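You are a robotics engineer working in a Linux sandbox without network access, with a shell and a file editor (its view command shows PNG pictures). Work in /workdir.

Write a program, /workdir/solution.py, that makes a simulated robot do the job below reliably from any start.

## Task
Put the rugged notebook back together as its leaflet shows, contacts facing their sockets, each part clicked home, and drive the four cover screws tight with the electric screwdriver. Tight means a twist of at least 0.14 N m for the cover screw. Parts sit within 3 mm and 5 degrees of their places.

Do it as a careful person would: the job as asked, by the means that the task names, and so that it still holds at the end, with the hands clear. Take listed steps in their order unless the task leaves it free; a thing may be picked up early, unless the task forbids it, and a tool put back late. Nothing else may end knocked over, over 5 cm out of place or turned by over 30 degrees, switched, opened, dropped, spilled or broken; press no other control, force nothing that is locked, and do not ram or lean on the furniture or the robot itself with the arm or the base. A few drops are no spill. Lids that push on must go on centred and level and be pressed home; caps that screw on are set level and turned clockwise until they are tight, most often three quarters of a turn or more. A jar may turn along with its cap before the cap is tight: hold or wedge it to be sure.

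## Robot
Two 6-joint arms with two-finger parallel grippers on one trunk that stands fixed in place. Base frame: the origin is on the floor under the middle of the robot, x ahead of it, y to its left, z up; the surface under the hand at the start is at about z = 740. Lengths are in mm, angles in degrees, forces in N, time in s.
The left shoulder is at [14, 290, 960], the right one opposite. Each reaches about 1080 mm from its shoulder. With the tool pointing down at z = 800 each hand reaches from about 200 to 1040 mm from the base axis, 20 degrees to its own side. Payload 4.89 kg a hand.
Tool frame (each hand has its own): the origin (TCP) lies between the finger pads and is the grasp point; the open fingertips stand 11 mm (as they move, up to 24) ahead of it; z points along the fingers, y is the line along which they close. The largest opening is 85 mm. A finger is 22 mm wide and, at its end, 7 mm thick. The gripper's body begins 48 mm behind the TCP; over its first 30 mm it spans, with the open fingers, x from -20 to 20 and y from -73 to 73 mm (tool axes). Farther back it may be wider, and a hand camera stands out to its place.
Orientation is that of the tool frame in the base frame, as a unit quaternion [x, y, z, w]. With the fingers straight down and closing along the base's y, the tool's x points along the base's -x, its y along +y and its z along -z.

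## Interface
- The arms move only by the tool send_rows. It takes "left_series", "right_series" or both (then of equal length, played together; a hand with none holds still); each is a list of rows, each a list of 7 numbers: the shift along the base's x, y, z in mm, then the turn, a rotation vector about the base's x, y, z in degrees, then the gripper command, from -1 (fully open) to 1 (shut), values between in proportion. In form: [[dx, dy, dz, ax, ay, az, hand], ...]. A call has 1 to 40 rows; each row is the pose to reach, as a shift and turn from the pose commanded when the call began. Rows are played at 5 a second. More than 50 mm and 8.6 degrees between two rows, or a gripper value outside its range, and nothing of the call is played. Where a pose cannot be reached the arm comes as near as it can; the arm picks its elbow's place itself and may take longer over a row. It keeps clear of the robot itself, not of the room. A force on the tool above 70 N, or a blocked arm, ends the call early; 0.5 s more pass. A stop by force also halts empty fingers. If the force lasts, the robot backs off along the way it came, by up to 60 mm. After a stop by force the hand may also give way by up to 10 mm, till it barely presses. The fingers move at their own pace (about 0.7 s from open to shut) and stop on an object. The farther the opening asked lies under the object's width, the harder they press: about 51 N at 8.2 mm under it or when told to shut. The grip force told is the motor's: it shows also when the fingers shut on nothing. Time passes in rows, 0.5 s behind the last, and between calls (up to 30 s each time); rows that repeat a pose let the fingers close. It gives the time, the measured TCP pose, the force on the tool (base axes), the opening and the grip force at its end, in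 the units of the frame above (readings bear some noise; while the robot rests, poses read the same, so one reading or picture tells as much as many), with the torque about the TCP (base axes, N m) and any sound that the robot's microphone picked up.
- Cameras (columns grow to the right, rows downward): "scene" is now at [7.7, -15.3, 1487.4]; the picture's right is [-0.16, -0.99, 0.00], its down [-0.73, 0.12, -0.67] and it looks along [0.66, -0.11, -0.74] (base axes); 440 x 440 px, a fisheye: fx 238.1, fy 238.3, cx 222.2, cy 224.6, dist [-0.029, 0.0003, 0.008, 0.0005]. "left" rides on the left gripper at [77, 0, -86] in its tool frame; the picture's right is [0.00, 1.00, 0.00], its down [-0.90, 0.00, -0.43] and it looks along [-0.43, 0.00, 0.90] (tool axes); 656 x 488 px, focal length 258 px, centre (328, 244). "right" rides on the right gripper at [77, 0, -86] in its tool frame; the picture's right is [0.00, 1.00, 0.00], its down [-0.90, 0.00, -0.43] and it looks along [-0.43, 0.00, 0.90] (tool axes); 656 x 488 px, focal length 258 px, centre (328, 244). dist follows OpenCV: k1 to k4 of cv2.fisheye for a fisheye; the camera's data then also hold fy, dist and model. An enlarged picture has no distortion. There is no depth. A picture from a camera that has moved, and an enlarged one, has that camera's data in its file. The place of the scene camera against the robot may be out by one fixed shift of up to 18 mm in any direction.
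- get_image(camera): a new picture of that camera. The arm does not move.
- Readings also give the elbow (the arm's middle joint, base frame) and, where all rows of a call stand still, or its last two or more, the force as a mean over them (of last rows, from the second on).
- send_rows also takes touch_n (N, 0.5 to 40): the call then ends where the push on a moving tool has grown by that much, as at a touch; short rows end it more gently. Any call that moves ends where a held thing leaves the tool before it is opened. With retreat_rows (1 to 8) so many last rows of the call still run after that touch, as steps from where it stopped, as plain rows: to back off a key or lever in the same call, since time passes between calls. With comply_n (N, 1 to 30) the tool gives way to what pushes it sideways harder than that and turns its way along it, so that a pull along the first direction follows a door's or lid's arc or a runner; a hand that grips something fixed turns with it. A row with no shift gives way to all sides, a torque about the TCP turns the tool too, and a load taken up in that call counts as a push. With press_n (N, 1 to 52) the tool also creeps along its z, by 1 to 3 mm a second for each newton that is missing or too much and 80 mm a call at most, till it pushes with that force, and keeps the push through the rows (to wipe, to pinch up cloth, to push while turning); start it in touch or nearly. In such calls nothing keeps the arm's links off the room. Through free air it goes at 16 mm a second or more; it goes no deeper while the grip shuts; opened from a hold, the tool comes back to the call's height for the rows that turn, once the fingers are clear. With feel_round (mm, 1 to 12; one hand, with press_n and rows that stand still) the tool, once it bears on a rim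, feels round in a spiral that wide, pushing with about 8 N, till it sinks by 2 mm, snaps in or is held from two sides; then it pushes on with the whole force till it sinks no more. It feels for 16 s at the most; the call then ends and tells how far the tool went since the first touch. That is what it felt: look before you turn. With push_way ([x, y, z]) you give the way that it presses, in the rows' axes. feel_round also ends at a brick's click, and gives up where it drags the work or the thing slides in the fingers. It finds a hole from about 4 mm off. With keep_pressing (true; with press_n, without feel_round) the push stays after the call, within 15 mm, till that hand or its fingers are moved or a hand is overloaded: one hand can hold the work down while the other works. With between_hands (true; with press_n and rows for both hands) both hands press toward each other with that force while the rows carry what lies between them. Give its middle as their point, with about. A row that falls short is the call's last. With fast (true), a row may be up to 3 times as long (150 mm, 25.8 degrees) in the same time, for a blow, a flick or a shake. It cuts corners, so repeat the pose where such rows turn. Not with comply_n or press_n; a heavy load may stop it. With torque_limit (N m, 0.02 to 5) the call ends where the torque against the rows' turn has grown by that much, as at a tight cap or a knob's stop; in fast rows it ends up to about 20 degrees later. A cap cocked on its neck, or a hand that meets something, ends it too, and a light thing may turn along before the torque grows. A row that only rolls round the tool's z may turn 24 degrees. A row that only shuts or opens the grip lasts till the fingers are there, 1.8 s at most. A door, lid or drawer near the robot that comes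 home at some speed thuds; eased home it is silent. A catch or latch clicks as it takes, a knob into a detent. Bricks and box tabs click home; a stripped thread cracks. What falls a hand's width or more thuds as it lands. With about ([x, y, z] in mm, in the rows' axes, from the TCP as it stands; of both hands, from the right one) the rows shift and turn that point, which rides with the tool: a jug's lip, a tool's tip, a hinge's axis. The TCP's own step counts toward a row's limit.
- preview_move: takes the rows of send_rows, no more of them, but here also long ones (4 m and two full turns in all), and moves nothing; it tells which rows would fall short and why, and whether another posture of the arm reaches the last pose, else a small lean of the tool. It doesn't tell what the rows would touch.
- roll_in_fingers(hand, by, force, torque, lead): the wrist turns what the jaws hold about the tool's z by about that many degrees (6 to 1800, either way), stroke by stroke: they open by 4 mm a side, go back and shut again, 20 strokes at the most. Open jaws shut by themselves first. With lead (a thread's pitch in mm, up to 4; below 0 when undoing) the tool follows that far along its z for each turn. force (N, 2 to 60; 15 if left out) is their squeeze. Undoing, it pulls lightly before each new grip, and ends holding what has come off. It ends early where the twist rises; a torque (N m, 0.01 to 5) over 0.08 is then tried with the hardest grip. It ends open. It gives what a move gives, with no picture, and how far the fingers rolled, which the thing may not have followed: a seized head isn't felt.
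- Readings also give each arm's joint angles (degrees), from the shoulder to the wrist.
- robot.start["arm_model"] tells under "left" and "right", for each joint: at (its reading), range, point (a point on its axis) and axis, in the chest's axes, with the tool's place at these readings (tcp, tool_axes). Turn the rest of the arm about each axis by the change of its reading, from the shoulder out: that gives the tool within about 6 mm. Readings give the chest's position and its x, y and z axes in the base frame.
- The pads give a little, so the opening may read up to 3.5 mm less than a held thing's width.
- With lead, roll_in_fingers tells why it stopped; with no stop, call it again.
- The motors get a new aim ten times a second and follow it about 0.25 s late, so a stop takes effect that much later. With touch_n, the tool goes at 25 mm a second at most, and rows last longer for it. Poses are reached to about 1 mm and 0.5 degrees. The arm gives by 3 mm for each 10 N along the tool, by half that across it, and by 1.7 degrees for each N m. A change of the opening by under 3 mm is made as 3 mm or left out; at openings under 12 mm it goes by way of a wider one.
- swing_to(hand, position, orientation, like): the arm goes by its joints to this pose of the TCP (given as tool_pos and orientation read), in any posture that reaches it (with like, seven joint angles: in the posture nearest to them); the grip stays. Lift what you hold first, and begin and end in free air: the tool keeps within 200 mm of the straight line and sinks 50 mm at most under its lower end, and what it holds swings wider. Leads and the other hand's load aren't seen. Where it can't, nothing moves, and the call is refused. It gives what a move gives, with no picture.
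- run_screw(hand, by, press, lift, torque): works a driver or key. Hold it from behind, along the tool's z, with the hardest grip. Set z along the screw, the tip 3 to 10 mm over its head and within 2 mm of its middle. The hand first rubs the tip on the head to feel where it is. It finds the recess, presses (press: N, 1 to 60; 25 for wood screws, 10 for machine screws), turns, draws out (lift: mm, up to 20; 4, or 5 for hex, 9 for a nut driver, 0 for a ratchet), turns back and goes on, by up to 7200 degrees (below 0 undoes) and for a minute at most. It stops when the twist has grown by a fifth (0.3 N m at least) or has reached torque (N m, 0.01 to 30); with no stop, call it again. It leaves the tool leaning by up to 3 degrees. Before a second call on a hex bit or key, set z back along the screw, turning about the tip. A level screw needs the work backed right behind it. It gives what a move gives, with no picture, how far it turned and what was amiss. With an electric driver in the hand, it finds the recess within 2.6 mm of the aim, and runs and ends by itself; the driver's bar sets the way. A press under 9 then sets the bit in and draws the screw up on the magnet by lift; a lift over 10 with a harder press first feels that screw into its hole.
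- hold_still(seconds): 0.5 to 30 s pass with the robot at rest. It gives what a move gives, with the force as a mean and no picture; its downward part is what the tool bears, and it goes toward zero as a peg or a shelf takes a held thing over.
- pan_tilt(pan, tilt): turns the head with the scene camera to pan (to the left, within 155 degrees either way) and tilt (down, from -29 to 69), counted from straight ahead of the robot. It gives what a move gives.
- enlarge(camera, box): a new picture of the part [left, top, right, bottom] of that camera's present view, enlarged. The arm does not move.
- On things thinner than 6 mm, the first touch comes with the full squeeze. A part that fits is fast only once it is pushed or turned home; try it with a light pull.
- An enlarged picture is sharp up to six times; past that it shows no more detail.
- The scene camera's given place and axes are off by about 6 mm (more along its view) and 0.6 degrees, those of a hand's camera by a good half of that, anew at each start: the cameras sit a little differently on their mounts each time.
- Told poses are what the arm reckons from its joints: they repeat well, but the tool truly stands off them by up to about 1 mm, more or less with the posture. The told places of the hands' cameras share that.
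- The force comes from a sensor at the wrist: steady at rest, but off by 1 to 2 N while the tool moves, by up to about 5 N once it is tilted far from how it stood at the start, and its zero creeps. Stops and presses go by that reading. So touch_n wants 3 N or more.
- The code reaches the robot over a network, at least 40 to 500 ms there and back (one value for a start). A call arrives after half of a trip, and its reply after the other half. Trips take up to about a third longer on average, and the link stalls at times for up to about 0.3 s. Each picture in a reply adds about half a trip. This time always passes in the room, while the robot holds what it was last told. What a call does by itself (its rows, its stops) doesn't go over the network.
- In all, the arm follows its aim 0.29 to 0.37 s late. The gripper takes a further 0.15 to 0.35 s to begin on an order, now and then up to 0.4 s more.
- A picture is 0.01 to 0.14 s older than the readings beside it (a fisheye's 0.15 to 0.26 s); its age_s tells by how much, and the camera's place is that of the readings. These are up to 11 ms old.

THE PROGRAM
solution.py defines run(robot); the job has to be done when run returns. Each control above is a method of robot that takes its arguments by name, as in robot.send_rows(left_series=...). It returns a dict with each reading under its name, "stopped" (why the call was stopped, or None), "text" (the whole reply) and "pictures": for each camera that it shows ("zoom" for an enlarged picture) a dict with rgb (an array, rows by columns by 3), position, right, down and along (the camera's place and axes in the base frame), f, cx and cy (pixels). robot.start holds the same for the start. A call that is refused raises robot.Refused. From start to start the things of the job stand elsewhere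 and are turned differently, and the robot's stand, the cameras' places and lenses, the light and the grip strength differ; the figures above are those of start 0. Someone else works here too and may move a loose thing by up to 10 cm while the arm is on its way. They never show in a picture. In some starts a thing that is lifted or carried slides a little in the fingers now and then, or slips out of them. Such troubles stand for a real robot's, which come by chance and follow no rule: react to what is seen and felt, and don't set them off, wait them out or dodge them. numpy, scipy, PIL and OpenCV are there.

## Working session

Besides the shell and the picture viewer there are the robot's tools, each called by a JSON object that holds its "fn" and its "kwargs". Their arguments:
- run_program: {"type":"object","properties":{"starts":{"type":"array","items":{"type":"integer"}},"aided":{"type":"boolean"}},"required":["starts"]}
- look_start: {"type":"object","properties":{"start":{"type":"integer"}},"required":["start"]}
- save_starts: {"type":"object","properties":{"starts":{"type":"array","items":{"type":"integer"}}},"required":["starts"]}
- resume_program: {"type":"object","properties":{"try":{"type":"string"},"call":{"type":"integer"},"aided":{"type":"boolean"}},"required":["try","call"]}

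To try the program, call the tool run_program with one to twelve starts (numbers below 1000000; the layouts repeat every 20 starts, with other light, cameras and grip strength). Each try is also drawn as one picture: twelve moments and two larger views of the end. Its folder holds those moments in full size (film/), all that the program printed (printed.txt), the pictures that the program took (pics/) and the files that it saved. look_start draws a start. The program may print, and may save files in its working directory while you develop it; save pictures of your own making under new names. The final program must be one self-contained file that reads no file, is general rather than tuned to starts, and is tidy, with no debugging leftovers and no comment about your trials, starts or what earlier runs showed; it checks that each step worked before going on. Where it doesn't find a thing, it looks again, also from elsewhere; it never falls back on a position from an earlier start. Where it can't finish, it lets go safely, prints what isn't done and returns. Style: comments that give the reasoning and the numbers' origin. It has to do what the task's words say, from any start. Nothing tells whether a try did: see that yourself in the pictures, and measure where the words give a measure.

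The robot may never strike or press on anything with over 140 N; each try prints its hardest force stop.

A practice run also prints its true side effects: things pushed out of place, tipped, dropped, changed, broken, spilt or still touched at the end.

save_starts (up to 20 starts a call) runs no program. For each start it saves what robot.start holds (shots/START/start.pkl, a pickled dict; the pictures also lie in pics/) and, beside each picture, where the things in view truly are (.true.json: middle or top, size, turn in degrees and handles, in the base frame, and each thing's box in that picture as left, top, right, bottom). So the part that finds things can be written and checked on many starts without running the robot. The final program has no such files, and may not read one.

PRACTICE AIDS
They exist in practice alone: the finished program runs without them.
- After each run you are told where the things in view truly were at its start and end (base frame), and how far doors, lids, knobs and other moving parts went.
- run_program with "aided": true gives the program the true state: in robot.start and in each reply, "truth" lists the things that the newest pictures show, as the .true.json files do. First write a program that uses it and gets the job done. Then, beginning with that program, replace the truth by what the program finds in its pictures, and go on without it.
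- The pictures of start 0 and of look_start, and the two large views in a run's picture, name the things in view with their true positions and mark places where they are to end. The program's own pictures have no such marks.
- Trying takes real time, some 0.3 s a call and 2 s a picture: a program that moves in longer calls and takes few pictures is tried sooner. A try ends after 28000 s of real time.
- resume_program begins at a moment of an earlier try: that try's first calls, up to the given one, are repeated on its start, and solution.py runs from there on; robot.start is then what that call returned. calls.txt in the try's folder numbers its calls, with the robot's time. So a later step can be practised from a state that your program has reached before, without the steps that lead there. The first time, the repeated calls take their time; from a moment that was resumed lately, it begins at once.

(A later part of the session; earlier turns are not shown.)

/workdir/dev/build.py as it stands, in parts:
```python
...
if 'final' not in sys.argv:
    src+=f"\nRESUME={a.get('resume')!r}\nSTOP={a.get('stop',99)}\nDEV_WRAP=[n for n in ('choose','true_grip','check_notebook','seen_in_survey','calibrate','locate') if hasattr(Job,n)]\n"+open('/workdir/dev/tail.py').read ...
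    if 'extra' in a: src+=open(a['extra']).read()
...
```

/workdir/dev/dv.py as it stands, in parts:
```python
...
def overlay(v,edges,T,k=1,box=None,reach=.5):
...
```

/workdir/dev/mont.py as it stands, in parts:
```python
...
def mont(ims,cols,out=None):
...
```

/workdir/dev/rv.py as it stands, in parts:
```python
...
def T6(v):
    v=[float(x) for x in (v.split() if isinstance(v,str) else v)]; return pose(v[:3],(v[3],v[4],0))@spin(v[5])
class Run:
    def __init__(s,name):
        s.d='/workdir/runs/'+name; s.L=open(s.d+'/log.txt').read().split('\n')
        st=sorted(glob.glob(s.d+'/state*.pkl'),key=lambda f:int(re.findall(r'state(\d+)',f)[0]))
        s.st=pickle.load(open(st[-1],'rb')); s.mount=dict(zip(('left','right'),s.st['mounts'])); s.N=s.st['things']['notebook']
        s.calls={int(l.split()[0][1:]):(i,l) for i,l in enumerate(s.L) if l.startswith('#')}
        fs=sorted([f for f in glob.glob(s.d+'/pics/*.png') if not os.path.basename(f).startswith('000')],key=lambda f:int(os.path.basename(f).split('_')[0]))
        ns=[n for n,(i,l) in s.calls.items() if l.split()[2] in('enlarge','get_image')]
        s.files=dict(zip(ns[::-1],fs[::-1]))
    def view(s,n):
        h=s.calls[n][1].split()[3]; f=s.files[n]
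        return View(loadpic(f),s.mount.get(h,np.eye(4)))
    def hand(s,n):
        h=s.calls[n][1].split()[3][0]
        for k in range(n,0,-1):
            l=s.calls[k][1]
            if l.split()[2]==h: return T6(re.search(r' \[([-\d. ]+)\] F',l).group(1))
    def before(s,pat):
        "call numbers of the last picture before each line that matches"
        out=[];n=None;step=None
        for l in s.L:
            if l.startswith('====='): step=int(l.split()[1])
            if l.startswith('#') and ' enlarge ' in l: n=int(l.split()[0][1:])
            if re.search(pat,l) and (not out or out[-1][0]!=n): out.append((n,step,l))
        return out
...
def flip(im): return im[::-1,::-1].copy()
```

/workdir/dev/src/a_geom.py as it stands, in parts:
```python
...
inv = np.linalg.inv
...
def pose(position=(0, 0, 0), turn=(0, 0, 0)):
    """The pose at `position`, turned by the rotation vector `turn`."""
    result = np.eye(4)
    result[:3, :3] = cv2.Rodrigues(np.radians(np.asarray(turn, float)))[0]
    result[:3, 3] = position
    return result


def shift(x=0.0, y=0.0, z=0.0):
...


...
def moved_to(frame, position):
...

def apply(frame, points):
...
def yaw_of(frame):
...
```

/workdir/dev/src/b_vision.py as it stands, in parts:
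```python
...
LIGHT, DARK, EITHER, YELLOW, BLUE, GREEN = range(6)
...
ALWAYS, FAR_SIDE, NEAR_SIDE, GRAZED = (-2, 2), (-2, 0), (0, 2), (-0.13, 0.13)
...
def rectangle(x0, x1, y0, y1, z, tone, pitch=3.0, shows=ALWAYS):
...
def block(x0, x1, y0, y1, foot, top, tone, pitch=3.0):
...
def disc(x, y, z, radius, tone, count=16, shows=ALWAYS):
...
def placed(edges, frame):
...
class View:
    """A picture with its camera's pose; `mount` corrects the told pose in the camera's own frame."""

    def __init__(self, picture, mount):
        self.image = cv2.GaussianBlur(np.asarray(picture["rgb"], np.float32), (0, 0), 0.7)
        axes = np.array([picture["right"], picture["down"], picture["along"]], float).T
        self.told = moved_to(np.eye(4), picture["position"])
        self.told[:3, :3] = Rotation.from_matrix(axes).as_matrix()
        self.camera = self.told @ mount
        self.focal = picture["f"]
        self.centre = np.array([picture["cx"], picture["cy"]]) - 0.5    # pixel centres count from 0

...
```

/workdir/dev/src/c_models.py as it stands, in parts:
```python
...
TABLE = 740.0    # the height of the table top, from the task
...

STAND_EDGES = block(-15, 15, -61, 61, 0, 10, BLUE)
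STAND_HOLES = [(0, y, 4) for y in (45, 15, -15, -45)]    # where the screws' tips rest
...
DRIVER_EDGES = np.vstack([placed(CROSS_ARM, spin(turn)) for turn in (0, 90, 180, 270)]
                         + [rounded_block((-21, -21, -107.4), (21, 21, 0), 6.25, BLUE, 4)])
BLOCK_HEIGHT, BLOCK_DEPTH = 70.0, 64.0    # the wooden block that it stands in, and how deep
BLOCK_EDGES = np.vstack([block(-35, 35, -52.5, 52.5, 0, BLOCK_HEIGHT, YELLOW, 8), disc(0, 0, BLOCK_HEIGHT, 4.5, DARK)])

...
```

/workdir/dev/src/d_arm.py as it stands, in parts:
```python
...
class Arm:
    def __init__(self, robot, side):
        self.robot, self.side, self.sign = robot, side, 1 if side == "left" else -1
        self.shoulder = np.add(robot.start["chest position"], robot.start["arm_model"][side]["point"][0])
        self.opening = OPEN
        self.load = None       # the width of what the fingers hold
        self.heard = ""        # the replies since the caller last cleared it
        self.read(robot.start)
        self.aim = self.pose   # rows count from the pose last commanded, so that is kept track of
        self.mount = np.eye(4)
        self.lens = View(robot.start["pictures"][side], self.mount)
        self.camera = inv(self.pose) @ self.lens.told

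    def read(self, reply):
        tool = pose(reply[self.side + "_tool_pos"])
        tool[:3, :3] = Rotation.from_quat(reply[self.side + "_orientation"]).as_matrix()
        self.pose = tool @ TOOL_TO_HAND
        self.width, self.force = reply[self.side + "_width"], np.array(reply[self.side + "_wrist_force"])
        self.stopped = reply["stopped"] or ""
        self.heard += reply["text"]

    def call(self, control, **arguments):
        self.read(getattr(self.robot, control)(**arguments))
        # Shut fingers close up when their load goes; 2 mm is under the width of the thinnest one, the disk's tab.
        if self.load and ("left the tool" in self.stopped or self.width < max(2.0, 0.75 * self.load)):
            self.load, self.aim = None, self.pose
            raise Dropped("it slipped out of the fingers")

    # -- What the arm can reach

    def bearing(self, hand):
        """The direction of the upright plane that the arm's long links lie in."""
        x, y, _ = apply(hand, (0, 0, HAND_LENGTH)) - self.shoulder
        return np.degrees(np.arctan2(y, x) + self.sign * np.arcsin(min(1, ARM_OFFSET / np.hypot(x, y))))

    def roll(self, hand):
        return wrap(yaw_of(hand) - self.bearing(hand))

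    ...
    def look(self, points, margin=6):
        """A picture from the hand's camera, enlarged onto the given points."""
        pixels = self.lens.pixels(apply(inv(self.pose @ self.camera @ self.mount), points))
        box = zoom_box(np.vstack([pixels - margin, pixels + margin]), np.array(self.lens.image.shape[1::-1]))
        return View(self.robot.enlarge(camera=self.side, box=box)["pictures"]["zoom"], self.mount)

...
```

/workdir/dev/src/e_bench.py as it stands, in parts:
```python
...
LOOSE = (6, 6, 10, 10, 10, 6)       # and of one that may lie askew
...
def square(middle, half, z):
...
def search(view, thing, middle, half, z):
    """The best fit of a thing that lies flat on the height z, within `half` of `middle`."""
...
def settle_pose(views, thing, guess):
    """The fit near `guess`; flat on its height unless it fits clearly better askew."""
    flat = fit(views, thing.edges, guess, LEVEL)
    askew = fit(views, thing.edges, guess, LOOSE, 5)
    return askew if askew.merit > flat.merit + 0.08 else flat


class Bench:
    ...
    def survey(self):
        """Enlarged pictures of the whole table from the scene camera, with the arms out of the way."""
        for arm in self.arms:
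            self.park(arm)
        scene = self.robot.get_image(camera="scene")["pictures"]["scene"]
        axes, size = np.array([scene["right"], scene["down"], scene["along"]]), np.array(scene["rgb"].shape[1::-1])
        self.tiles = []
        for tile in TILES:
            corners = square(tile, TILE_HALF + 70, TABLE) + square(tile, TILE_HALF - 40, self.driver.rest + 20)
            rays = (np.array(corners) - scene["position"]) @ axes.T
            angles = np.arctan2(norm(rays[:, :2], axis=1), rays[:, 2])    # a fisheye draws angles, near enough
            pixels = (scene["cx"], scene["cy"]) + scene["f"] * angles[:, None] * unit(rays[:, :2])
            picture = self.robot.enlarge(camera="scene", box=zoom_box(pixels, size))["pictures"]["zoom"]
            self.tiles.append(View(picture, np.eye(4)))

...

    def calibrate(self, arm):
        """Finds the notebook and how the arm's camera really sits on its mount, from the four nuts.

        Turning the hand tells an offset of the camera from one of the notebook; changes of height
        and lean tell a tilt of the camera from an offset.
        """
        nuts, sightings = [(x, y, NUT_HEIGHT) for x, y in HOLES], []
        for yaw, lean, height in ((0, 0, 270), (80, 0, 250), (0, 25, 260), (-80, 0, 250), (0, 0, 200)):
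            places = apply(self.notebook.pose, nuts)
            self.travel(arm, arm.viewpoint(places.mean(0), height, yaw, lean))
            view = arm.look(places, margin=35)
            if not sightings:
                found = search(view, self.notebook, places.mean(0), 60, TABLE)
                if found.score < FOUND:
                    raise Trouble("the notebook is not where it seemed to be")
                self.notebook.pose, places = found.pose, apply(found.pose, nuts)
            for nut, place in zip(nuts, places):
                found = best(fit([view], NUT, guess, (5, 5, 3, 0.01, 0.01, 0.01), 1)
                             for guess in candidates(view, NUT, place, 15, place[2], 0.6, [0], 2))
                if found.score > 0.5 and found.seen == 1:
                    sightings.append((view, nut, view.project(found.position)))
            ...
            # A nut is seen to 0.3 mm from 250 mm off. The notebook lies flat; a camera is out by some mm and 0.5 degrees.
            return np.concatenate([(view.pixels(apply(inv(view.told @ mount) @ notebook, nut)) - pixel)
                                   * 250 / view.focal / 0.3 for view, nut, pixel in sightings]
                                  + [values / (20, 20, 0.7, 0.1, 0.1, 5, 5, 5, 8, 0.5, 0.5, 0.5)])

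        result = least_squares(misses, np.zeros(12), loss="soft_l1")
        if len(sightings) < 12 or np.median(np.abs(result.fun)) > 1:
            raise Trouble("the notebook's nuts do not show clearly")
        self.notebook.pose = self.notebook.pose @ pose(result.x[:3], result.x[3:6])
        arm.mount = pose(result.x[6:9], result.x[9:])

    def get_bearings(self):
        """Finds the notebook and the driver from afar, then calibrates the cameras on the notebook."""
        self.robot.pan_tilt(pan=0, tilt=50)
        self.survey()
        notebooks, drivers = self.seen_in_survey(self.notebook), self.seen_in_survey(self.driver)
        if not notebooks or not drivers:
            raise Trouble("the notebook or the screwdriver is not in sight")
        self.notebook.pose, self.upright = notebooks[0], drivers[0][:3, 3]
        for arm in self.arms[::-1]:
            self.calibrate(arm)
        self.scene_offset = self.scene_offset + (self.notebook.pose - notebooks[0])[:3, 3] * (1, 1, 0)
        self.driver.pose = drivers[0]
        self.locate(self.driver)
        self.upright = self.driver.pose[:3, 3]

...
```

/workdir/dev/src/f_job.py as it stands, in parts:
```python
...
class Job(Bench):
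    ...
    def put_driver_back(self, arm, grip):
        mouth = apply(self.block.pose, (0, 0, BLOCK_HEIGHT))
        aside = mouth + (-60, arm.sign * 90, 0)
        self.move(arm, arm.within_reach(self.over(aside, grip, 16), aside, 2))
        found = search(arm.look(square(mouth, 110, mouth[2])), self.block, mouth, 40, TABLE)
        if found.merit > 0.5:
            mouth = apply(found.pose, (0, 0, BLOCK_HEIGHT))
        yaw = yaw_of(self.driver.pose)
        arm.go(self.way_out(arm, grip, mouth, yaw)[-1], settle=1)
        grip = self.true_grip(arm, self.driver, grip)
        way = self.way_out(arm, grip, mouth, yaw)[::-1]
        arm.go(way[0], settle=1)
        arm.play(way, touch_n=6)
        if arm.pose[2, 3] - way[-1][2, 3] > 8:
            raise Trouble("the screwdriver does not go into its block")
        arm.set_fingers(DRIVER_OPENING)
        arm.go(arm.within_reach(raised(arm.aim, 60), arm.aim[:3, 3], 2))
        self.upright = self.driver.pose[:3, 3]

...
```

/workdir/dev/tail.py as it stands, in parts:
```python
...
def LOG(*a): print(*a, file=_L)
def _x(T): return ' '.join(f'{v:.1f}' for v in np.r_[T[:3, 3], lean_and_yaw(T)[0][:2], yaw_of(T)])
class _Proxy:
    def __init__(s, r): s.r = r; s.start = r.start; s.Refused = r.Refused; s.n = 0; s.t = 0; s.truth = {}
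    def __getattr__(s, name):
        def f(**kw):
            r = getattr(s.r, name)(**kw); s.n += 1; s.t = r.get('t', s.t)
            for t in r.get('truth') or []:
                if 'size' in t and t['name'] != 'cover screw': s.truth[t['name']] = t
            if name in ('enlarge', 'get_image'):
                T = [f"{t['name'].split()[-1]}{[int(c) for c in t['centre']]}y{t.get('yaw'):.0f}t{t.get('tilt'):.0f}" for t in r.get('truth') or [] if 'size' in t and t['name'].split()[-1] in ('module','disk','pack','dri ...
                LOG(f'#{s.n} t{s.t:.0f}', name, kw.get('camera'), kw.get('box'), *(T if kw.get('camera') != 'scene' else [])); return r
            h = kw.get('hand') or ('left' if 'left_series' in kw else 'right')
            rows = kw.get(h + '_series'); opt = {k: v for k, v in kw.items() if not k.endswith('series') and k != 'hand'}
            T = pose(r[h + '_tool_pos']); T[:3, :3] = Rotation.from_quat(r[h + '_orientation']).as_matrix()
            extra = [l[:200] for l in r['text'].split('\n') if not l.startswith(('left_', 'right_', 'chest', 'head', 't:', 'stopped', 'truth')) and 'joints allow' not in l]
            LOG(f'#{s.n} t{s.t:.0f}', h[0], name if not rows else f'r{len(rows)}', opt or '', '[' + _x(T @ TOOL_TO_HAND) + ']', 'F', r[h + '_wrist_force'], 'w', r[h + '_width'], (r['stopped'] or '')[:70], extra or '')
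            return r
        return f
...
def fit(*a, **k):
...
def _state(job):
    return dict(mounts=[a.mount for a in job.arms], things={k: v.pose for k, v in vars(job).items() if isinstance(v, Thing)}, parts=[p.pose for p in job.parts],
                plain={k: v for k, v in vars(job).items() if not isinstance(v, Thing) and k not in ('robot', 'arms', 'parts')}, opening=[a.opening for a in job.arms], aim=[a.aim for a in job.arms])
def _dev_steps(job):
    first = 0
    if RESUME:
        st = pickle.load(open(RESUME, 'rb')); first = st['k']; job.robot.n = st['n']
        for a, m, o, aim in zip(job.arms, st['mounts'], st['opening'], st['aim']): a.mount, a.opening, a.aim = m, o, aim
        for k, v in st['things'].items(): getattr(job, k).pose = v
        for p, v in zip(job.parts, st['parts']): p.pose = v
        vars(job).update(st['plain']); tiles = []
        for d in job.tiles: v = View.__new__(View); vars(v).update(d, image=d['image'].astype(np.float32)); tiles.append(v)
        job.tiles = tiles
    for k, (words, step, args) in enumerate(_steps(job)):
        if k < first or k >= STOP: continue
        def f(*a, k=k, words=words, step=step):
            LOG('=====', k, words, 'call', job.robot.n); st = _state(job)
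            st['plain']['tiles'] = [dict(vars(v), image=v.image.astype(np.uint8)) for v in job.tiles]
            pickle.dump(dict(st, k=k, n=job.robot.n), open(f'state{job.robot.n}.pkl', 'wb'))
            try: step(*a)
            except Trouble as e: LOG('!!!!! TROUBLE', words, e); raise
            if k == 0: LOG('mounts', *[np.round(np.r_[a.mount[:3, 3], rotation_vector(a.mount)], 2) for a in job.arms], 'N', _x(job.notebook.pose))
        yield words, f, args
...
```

View /tmp/m.png

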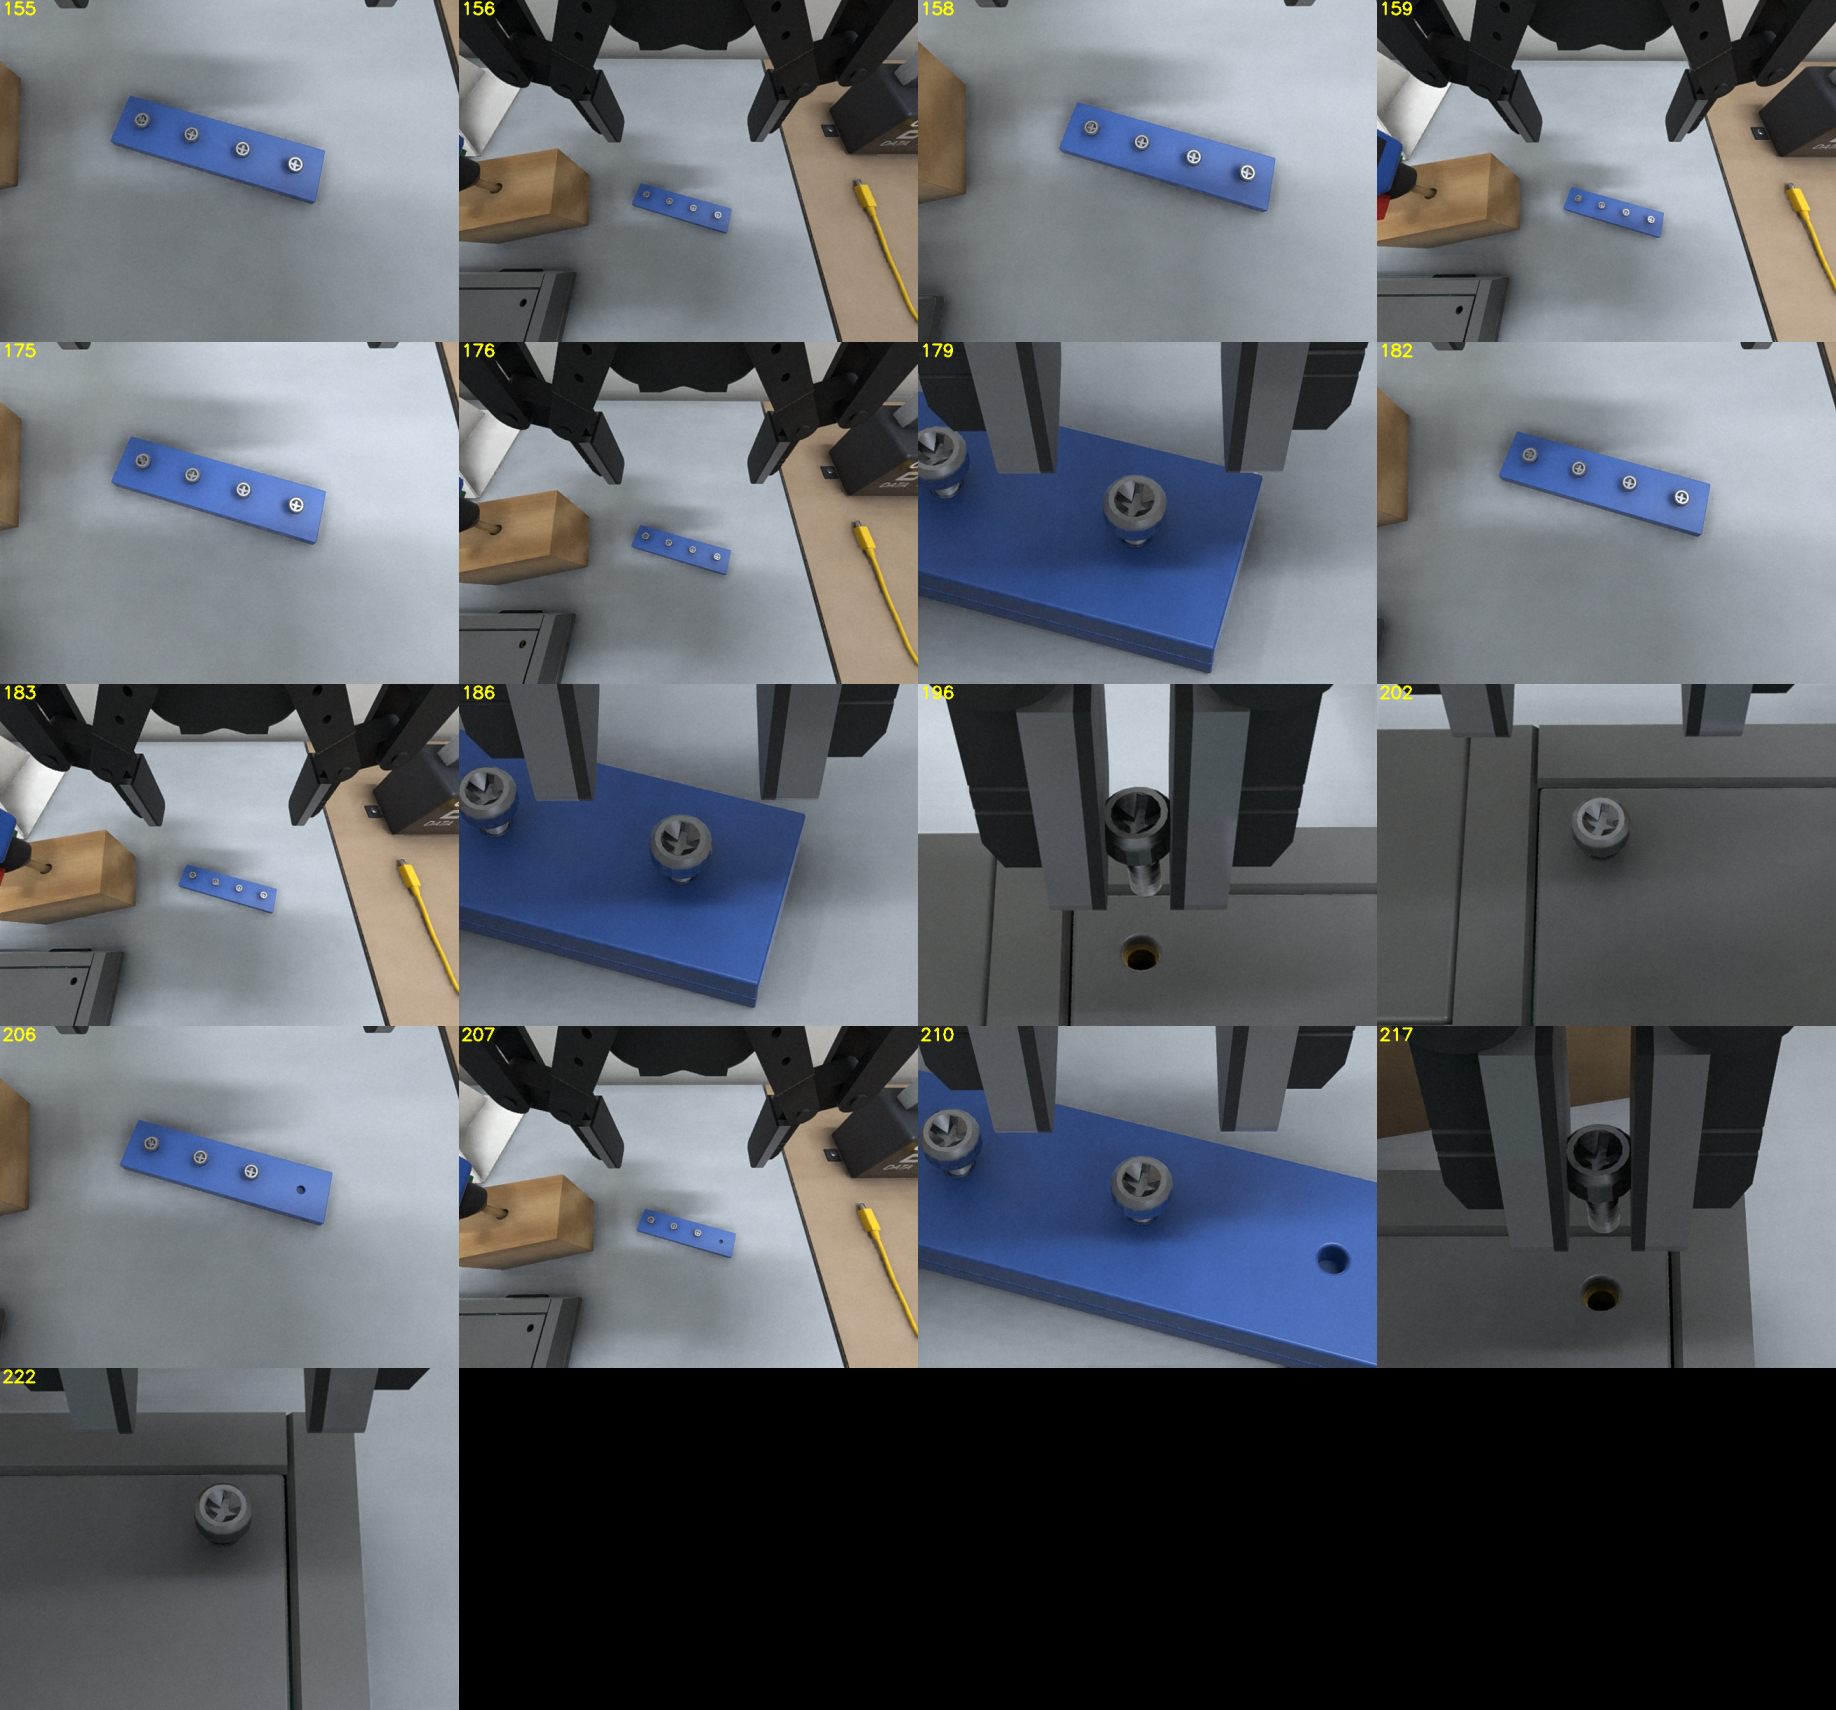

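```bash
cd /workdir; cat dev/refine.py | head -50; cat > /tmp/a.py <<'E'
exec(open('/workdir/dev/rv.py').read())
r=Run('030_start8'); ims=[]
T=T6('783.3 -354.0 740.6 0 0 163.5')
for n in(182,186):
    ims.append(flip(overlay(r.view(n),STAND_EDGES,T,k=2,box=(100,120,560,400) if n==182 else (196,0,656,280))))
n=r.before('search tool block')[0][0]; ims.append(flip(overlay(r.view(n),BLOCK_EDGES,T6('784.9 -179.4 739.9 0 0 -168.4'))))
n=r.before('true_grip right screwdriver')[1][0]; ims.append(flip(overlay(r.view(n),DRIVER_EDGES,r.hand(n)@inv(T6('0.8 -0.2 -26.1 -0.0 0.1 0.0')))))
mont(ims,2,'/tmp/m.png')
E
python3 /tmp/a.py
```

```text
exec(open('/workdir/dev/dv.py').read())
import scipy.sparse as sp, scipy.sparse.linalg as spl
CAL=pickle.load(open('/workdir/dev/cal.pkl','rb'))
class Par:
    def __init__(s): s.v={};s.v0={};s.sig={}
    def __call__(s,n,v,sig=1.5):
        if n not in s.v: s.v[n]=float(v);s.v0[n]=float(v);s.sig[n]=sig
        return s.v[n]
def refine(build,groups,slack,it=8):
    """groups: list of (views, guess)"""
    p=Par(); build(p); names=list(p.v); slack=np.array(slack,float)
    poses=[fit(vs,build(p),g,slack).pose for vs,g in groups]
    for k,stage in enumerate(np.geomspace(1.5,.5,it)):
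        E=build(p); dE=[]
        for n in names:
            p.v[n]+=1e-4; e=build(p); p.v[n]-=1e-4
            dE.append((e[:,:3]-E[:,:3])/1e-4 if e.shape==E.shape else 0*E[:,:3])
        nP=len(names); A=np.zeros((nP+6*len(groups),)*2); b=np.zeros(len(A))
        for gi,((vs,g),T) in enumerate(zip(groups,poses)):
            idx=np.r_[np.arange(nP),nP+6*gi+np.arange(6)]
            for v in vs:
                F=inv(v.camera)@T; at,ac,sc,vis,met=nearest_edges(v,placed(E,F),stage)
                r=lambda P:((v.pixels(apply(F,P))-at)*ac).sum(1)*sc
                r0=r(E[:,:3])
                J=np.column_stack([(r(E[:,:3]+.01*d)-r0)/.01 for d in dE]+[(r(apply(pose(.01*e[:3],.01*e[3:]),E[:,:3]))-r0)/.01 for e in np.eye(6)])
                w=met/(1+(r0/np.maximum(.6*stage,.6*sc))**2)**2/np.maximum(.3,sc)**2*.3
                A[np.ix_(idx,idx)]+=J.T@(J*w[:,None]); b[idx]+=J.T@(w*r0)
            D=inv(g)@T; c=np.r_[D[:3,3],rotation_vector(D)]; i=idx[nP:]; A[i,i]+=slack**-2; b[i]+=c/slack**2
        for i,n in enumerate(names): A[i,i]+=p.sig[n]**-2; b[i]+=(p.v[n]-p.v0[n])/p.sig[n]**2
        x=-np.linalg.solve(A,b)
        for i,n in enumerate(names): p.v[n]+=x[i]
        poses=[T@pose(x[nP+6*i:][:3],x[nP+6*i:][3:6]) for i,T in enumerate(poses)]
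    sd=np.sqrt(np.diag(np.linalg.inv(A)))
    print('  '.join(f'{n}={p.v[n]:.2f}' +(f'(±{sd[i]:.1f})' if sd[i]>.25 else '') for i,n in enumerate(names)))
    E=build(p); d=np.array([np.r_[(inv(g)@T)[:3,3],rotation_vector(inv(g)@T)] for (vs,g),T in zip(groups,poses)])
    print(' mean off',d.mean(0),'sd',d.std(0))
    print(' scores',np.array([fit([v],E,T,slack,1).score for (vs,g),T in zip(groups,poses) for v in vs]))
    return E,poses
def R(p,n,*v,sz=1.):
    return [p(n+k,a,sz if k[0]=='z' else 1.5) for k,a in zip(('x0','x1','y0','y1','z','z2'),v)]
def groups(k,extra=True):
    G=[]
    for s in SS:
        T=sv(s)[0]; os_=pics(s,k+'1')+pics(s,k+'2'); h=os_[0]['h']
        tp=[[t for t in o['truth'] if t['name']==NAMES[k]] for o in os_]; t=([x[0] for x in tp if x] or [T[NAMES[k]]])[-1]
        vs=[View(o['pic'],CAL[s,h][0]) for o,x in zip(os_,tp) if x and x[0]['centre']==t['centre']]
        if len(vs)<2: print('moved/unseen',s,k,[x[0]['centre'] if x else None for x in tp])
        if vs: G.append((vs,truepose(t,k)))
    return G
```

View /tmp/m.png

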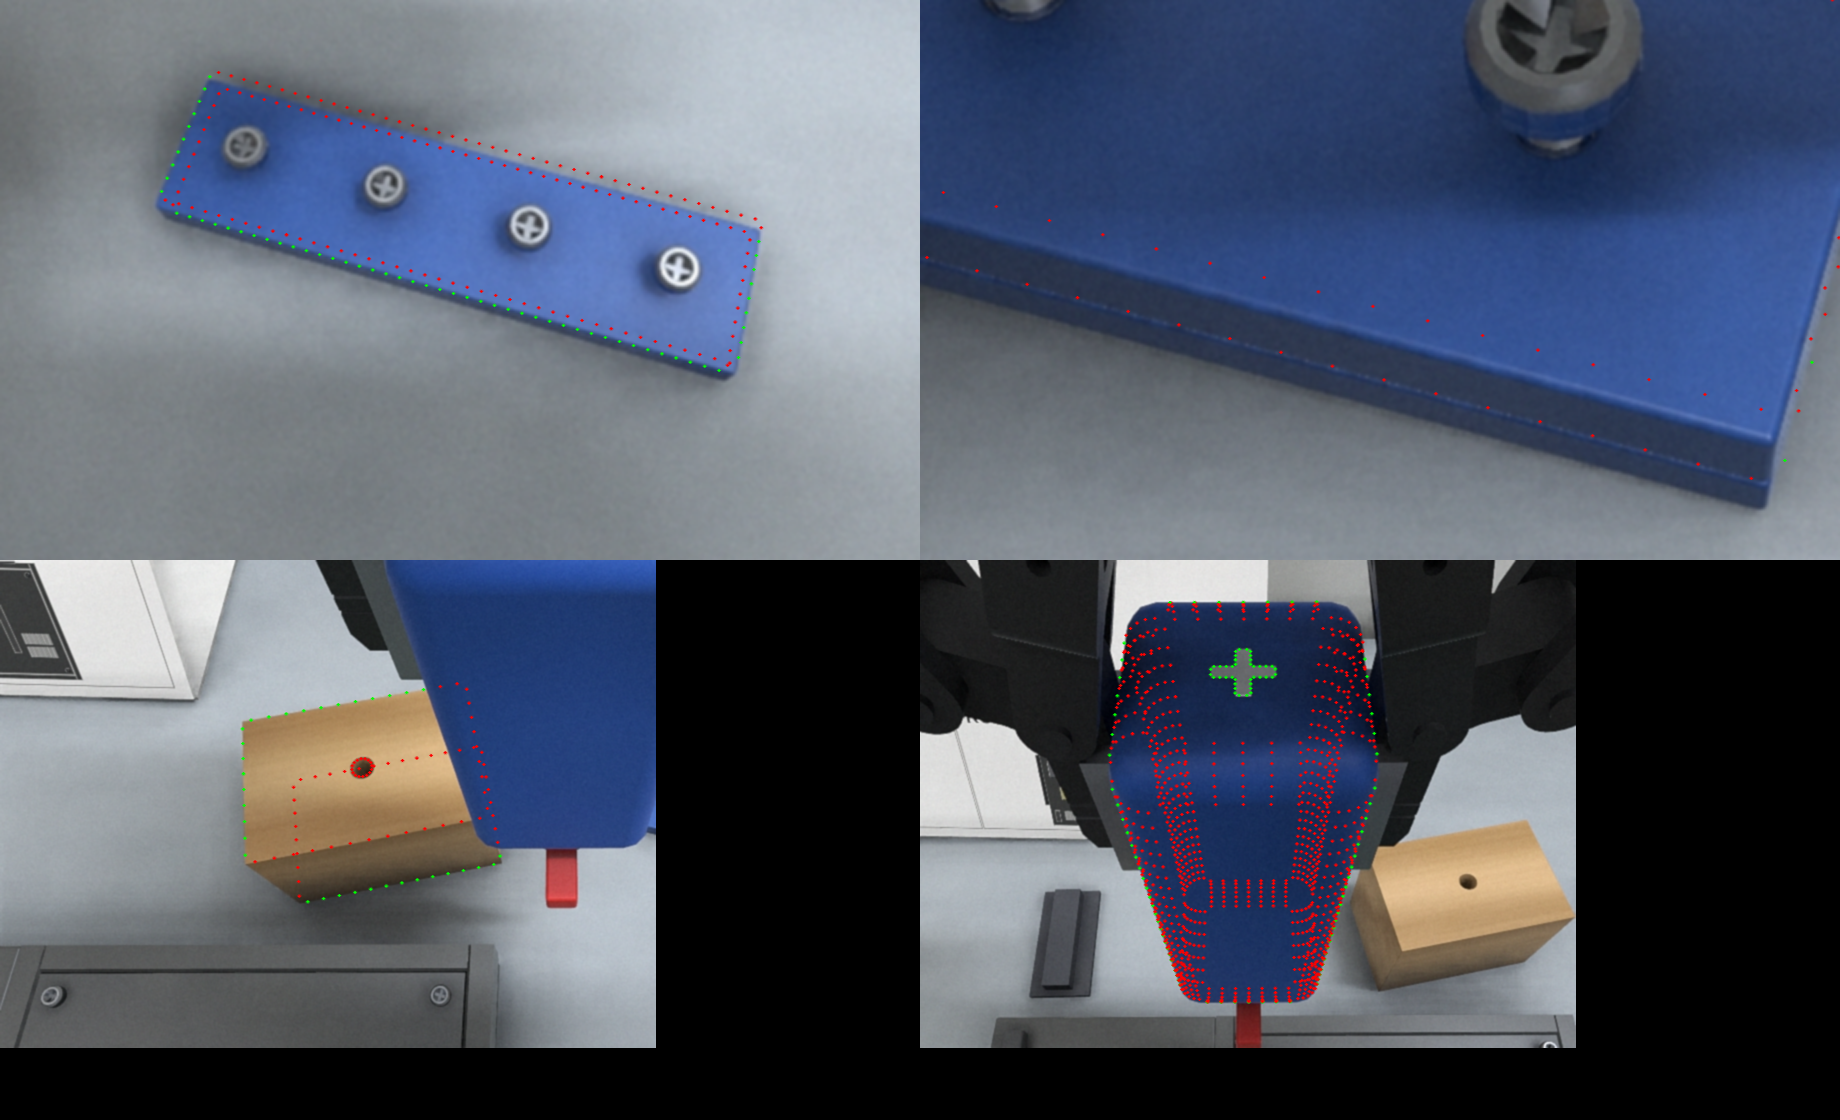

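```bash
cd /workdir; python3 - <<'E'
def sub(p,*pairs):
    s=open(p).read()
    for a,b in zip(pairs[::2],pairs[1::2]):
        assert s.count(a)==1,(s.count(a),a); s=s.replace(a,b)
    open(p,'w').write(s)
open('dev/ed.py','w').write('''def sub(p,*pairs):
    import glob
    p=glob.glob('/workdir/dev/src/'+p+'_*.py')[0] if len(p)==1 else p
    s=open(p).read()
    for a,b in zip(pairs[::2],pairs[1::2]):
        assert s.count(a)==1,(s.count(a),a); s=s.replace(a,b)
    open(p,'w').write(s)
''')
sub('dev/src/c_models.py',
"STAND_EDGES = block(-15, 15, -61, 61, 0, 10, BLUE)",
"STAND_EDGES = np.vstack([rectangle(-15, 15, -61, 61, 10, BLUE), rectangle(-15, 15, -61, 61, 0, BLUE, 3, NEAR_SIDE)])",
"BLOCK_EDGES = np.vstack([block(-35, 35, -52.5, 52.5, 0, BLOCK_HEIGHT, YELLOW, 8), disc(0, 0, BLOCK_HEIGHT, 4.5, DARK)])",
"""BLOCK_HOLE = disc(0, 0, 0, 4.4, DARK)
BLOCK_EDGES = np.vstack([block(-35, 35, -52.5, 52.5, 0, BLOCK_HEIGHT, YELLOW, 8), placed(BLOCK_HOLE, shift(z=BLOCK_HEIGHT))])""")
sub('dev/src/d_arm.py',
"""        self.read(robot.start)
""","""        self.offset = np.zeros(3)    # what the told poses are out by; the two arms disagree by a mm or two
        self.read(robot.start)
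""",
"""pose(reply[self.side + "_tool_pos"])""","""pose(reply[self.side + "_tool_pos"] + self.offset)""",
"""        return View(self.robot.enlarge(camera=self.side, box=box)["pictures"]["zoom"], self.mount)""",
"""        return View(self.robot.enlarge(camera=self.side, box=box)["pictures"]["zoom"], self.mount, self.offset)""")
sub('dev/src/b_vision.py',
'''`mount` corrects the told pose in the camera's own frame."""''','''`mount` corrects the told pose in the camera's frame, `offset` in the base's."""''',
"def __init__(self, picture, mount):","def __init__(self, picture, mount=np.eye(4), offset=(0, 0, 0)):",
"""moved_to(np.eye(4), picture["position"])""","""pose(np.add(picture["position"], offset))""")
sub('dev/src/e_bench.py',
"""        self.notebook.pose = self.notebook.pose @ pose(result.x[:3], result.x[3:6])
        arm.mount = pose(result.x[6:9], result.x[9:])
""","""        seen = self.notebook.pose @ pose(result.x[:3], result.x[3:6])
        if first:
            self.notebook.pose = pose((seen[0, 3], seen[1, 3], TABLE), (0, 0, yaw_of(seen)))
        arm.correct(pose(result.x[6:9], result.x[9:]), (self.notebook.pose - seen)[:3, 3])
""",
"def calibrate(self, arm):","def calibrate(self, arm, first):",
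"            if not sightings:\n","            if first and not sightings:\n",
"""        and lean tell a tilt of the camera from an offset.
""","""        and lean tell a tilt of the camera from an offset. The first arm says where the notebook
        is, and the second one's readings are shifted to agree.
""",
"            self.calibrate(arm)\n","            self.calibrate(arm, arm is self.arms[1])\n",
"""    askew = fit(views, thing.edges, guess, LOOSE, 5)
""","""    askew = fit(views, thing.edges, guess, LOOSE, 5) if isinstance(thing, Part) else flat
""",
"View(picture, np.eye(4))","View(picture)")
sub('dev/src/d_arm.py',
"""    # -- What the arm can reach
""","""    def correct(self, mount, offset):
        self.mount, self.offset = mount, self.offset + offset
        self.pose, self.aim = pose(offset) @ self.pose, pose(offset) @ self.aim

    # -- What the arm can reach
""",
'View(robot.start["pictures"][side], self.mount)','View(robot.start["pictures"][side])')
sub('dev/src/f_job.py',
"""            mouth = apply(found.pose, (0, 0, BLOCK_HEIGHT))
""","""            found = fit([view], BLOCK_HOLE, found.pose @ shift(z=BLOCK_HEIGHT), (2, 2, 0.1, 0.01, 0.01, 0.01))
            mouth = found.position
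""",
"""        found = search(arm.look(square(mouth, 110, mouth[2])), self.block, mouth, 40, TABLE)
""","""        view = arm.look(square(mouth, 110, mouth[2]))
        found = search(view, self.block, mouth, 40, TABLE)
""")
sub('dev/tail.py',
"return dict(mounts=[a.mount for a in job.arms],","return dict(mounts=[a.mount for a in job.arms], offsets=[a.offset for a in job.arms],",
"        for a, m, o, aim in zip(job.arms, st['mounts'], st['opening'], st['aim']): a.mount, a.opening, a.aim = m, o, aim\n",
"        for a, m, o, aim, f in zip(job.arms, st['mounts'], st['opening'], st['aim'], st['offsets']): a.correct(m, f); a.opening, a.aim = o, aim; OFF[a.side] = a.offset\n",
"            if k == 0: LOG('mounts',","            OFF.update({a.side: a.offset for a in job.arms})\n            if k == 0: LOG('offsets', *[np.round(a.offset, 1) for a in job.arms], 'mounts',",
"T = pose(r[h + '_tool_pos'])","T = pose(r[h + '_tool_pos'] + OFF.get(h, np.zeros(3)))",
"class _Proxy:","OFF = {}\nclass _Proxy:")
sub('dev/rv.py',"s.N=s.st","s.off=dict(zip(('left','right'),s.st.get('offsets',[(0,0,0)]*2))); s.N=s.st",
"s.mount.get(h,np.eye(4)))","s.mount.get(h,np.eye(4)),s.off.get(h,(0,0,0)))")
E
python3 dev/build.py
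```

```text
1174 lines
```

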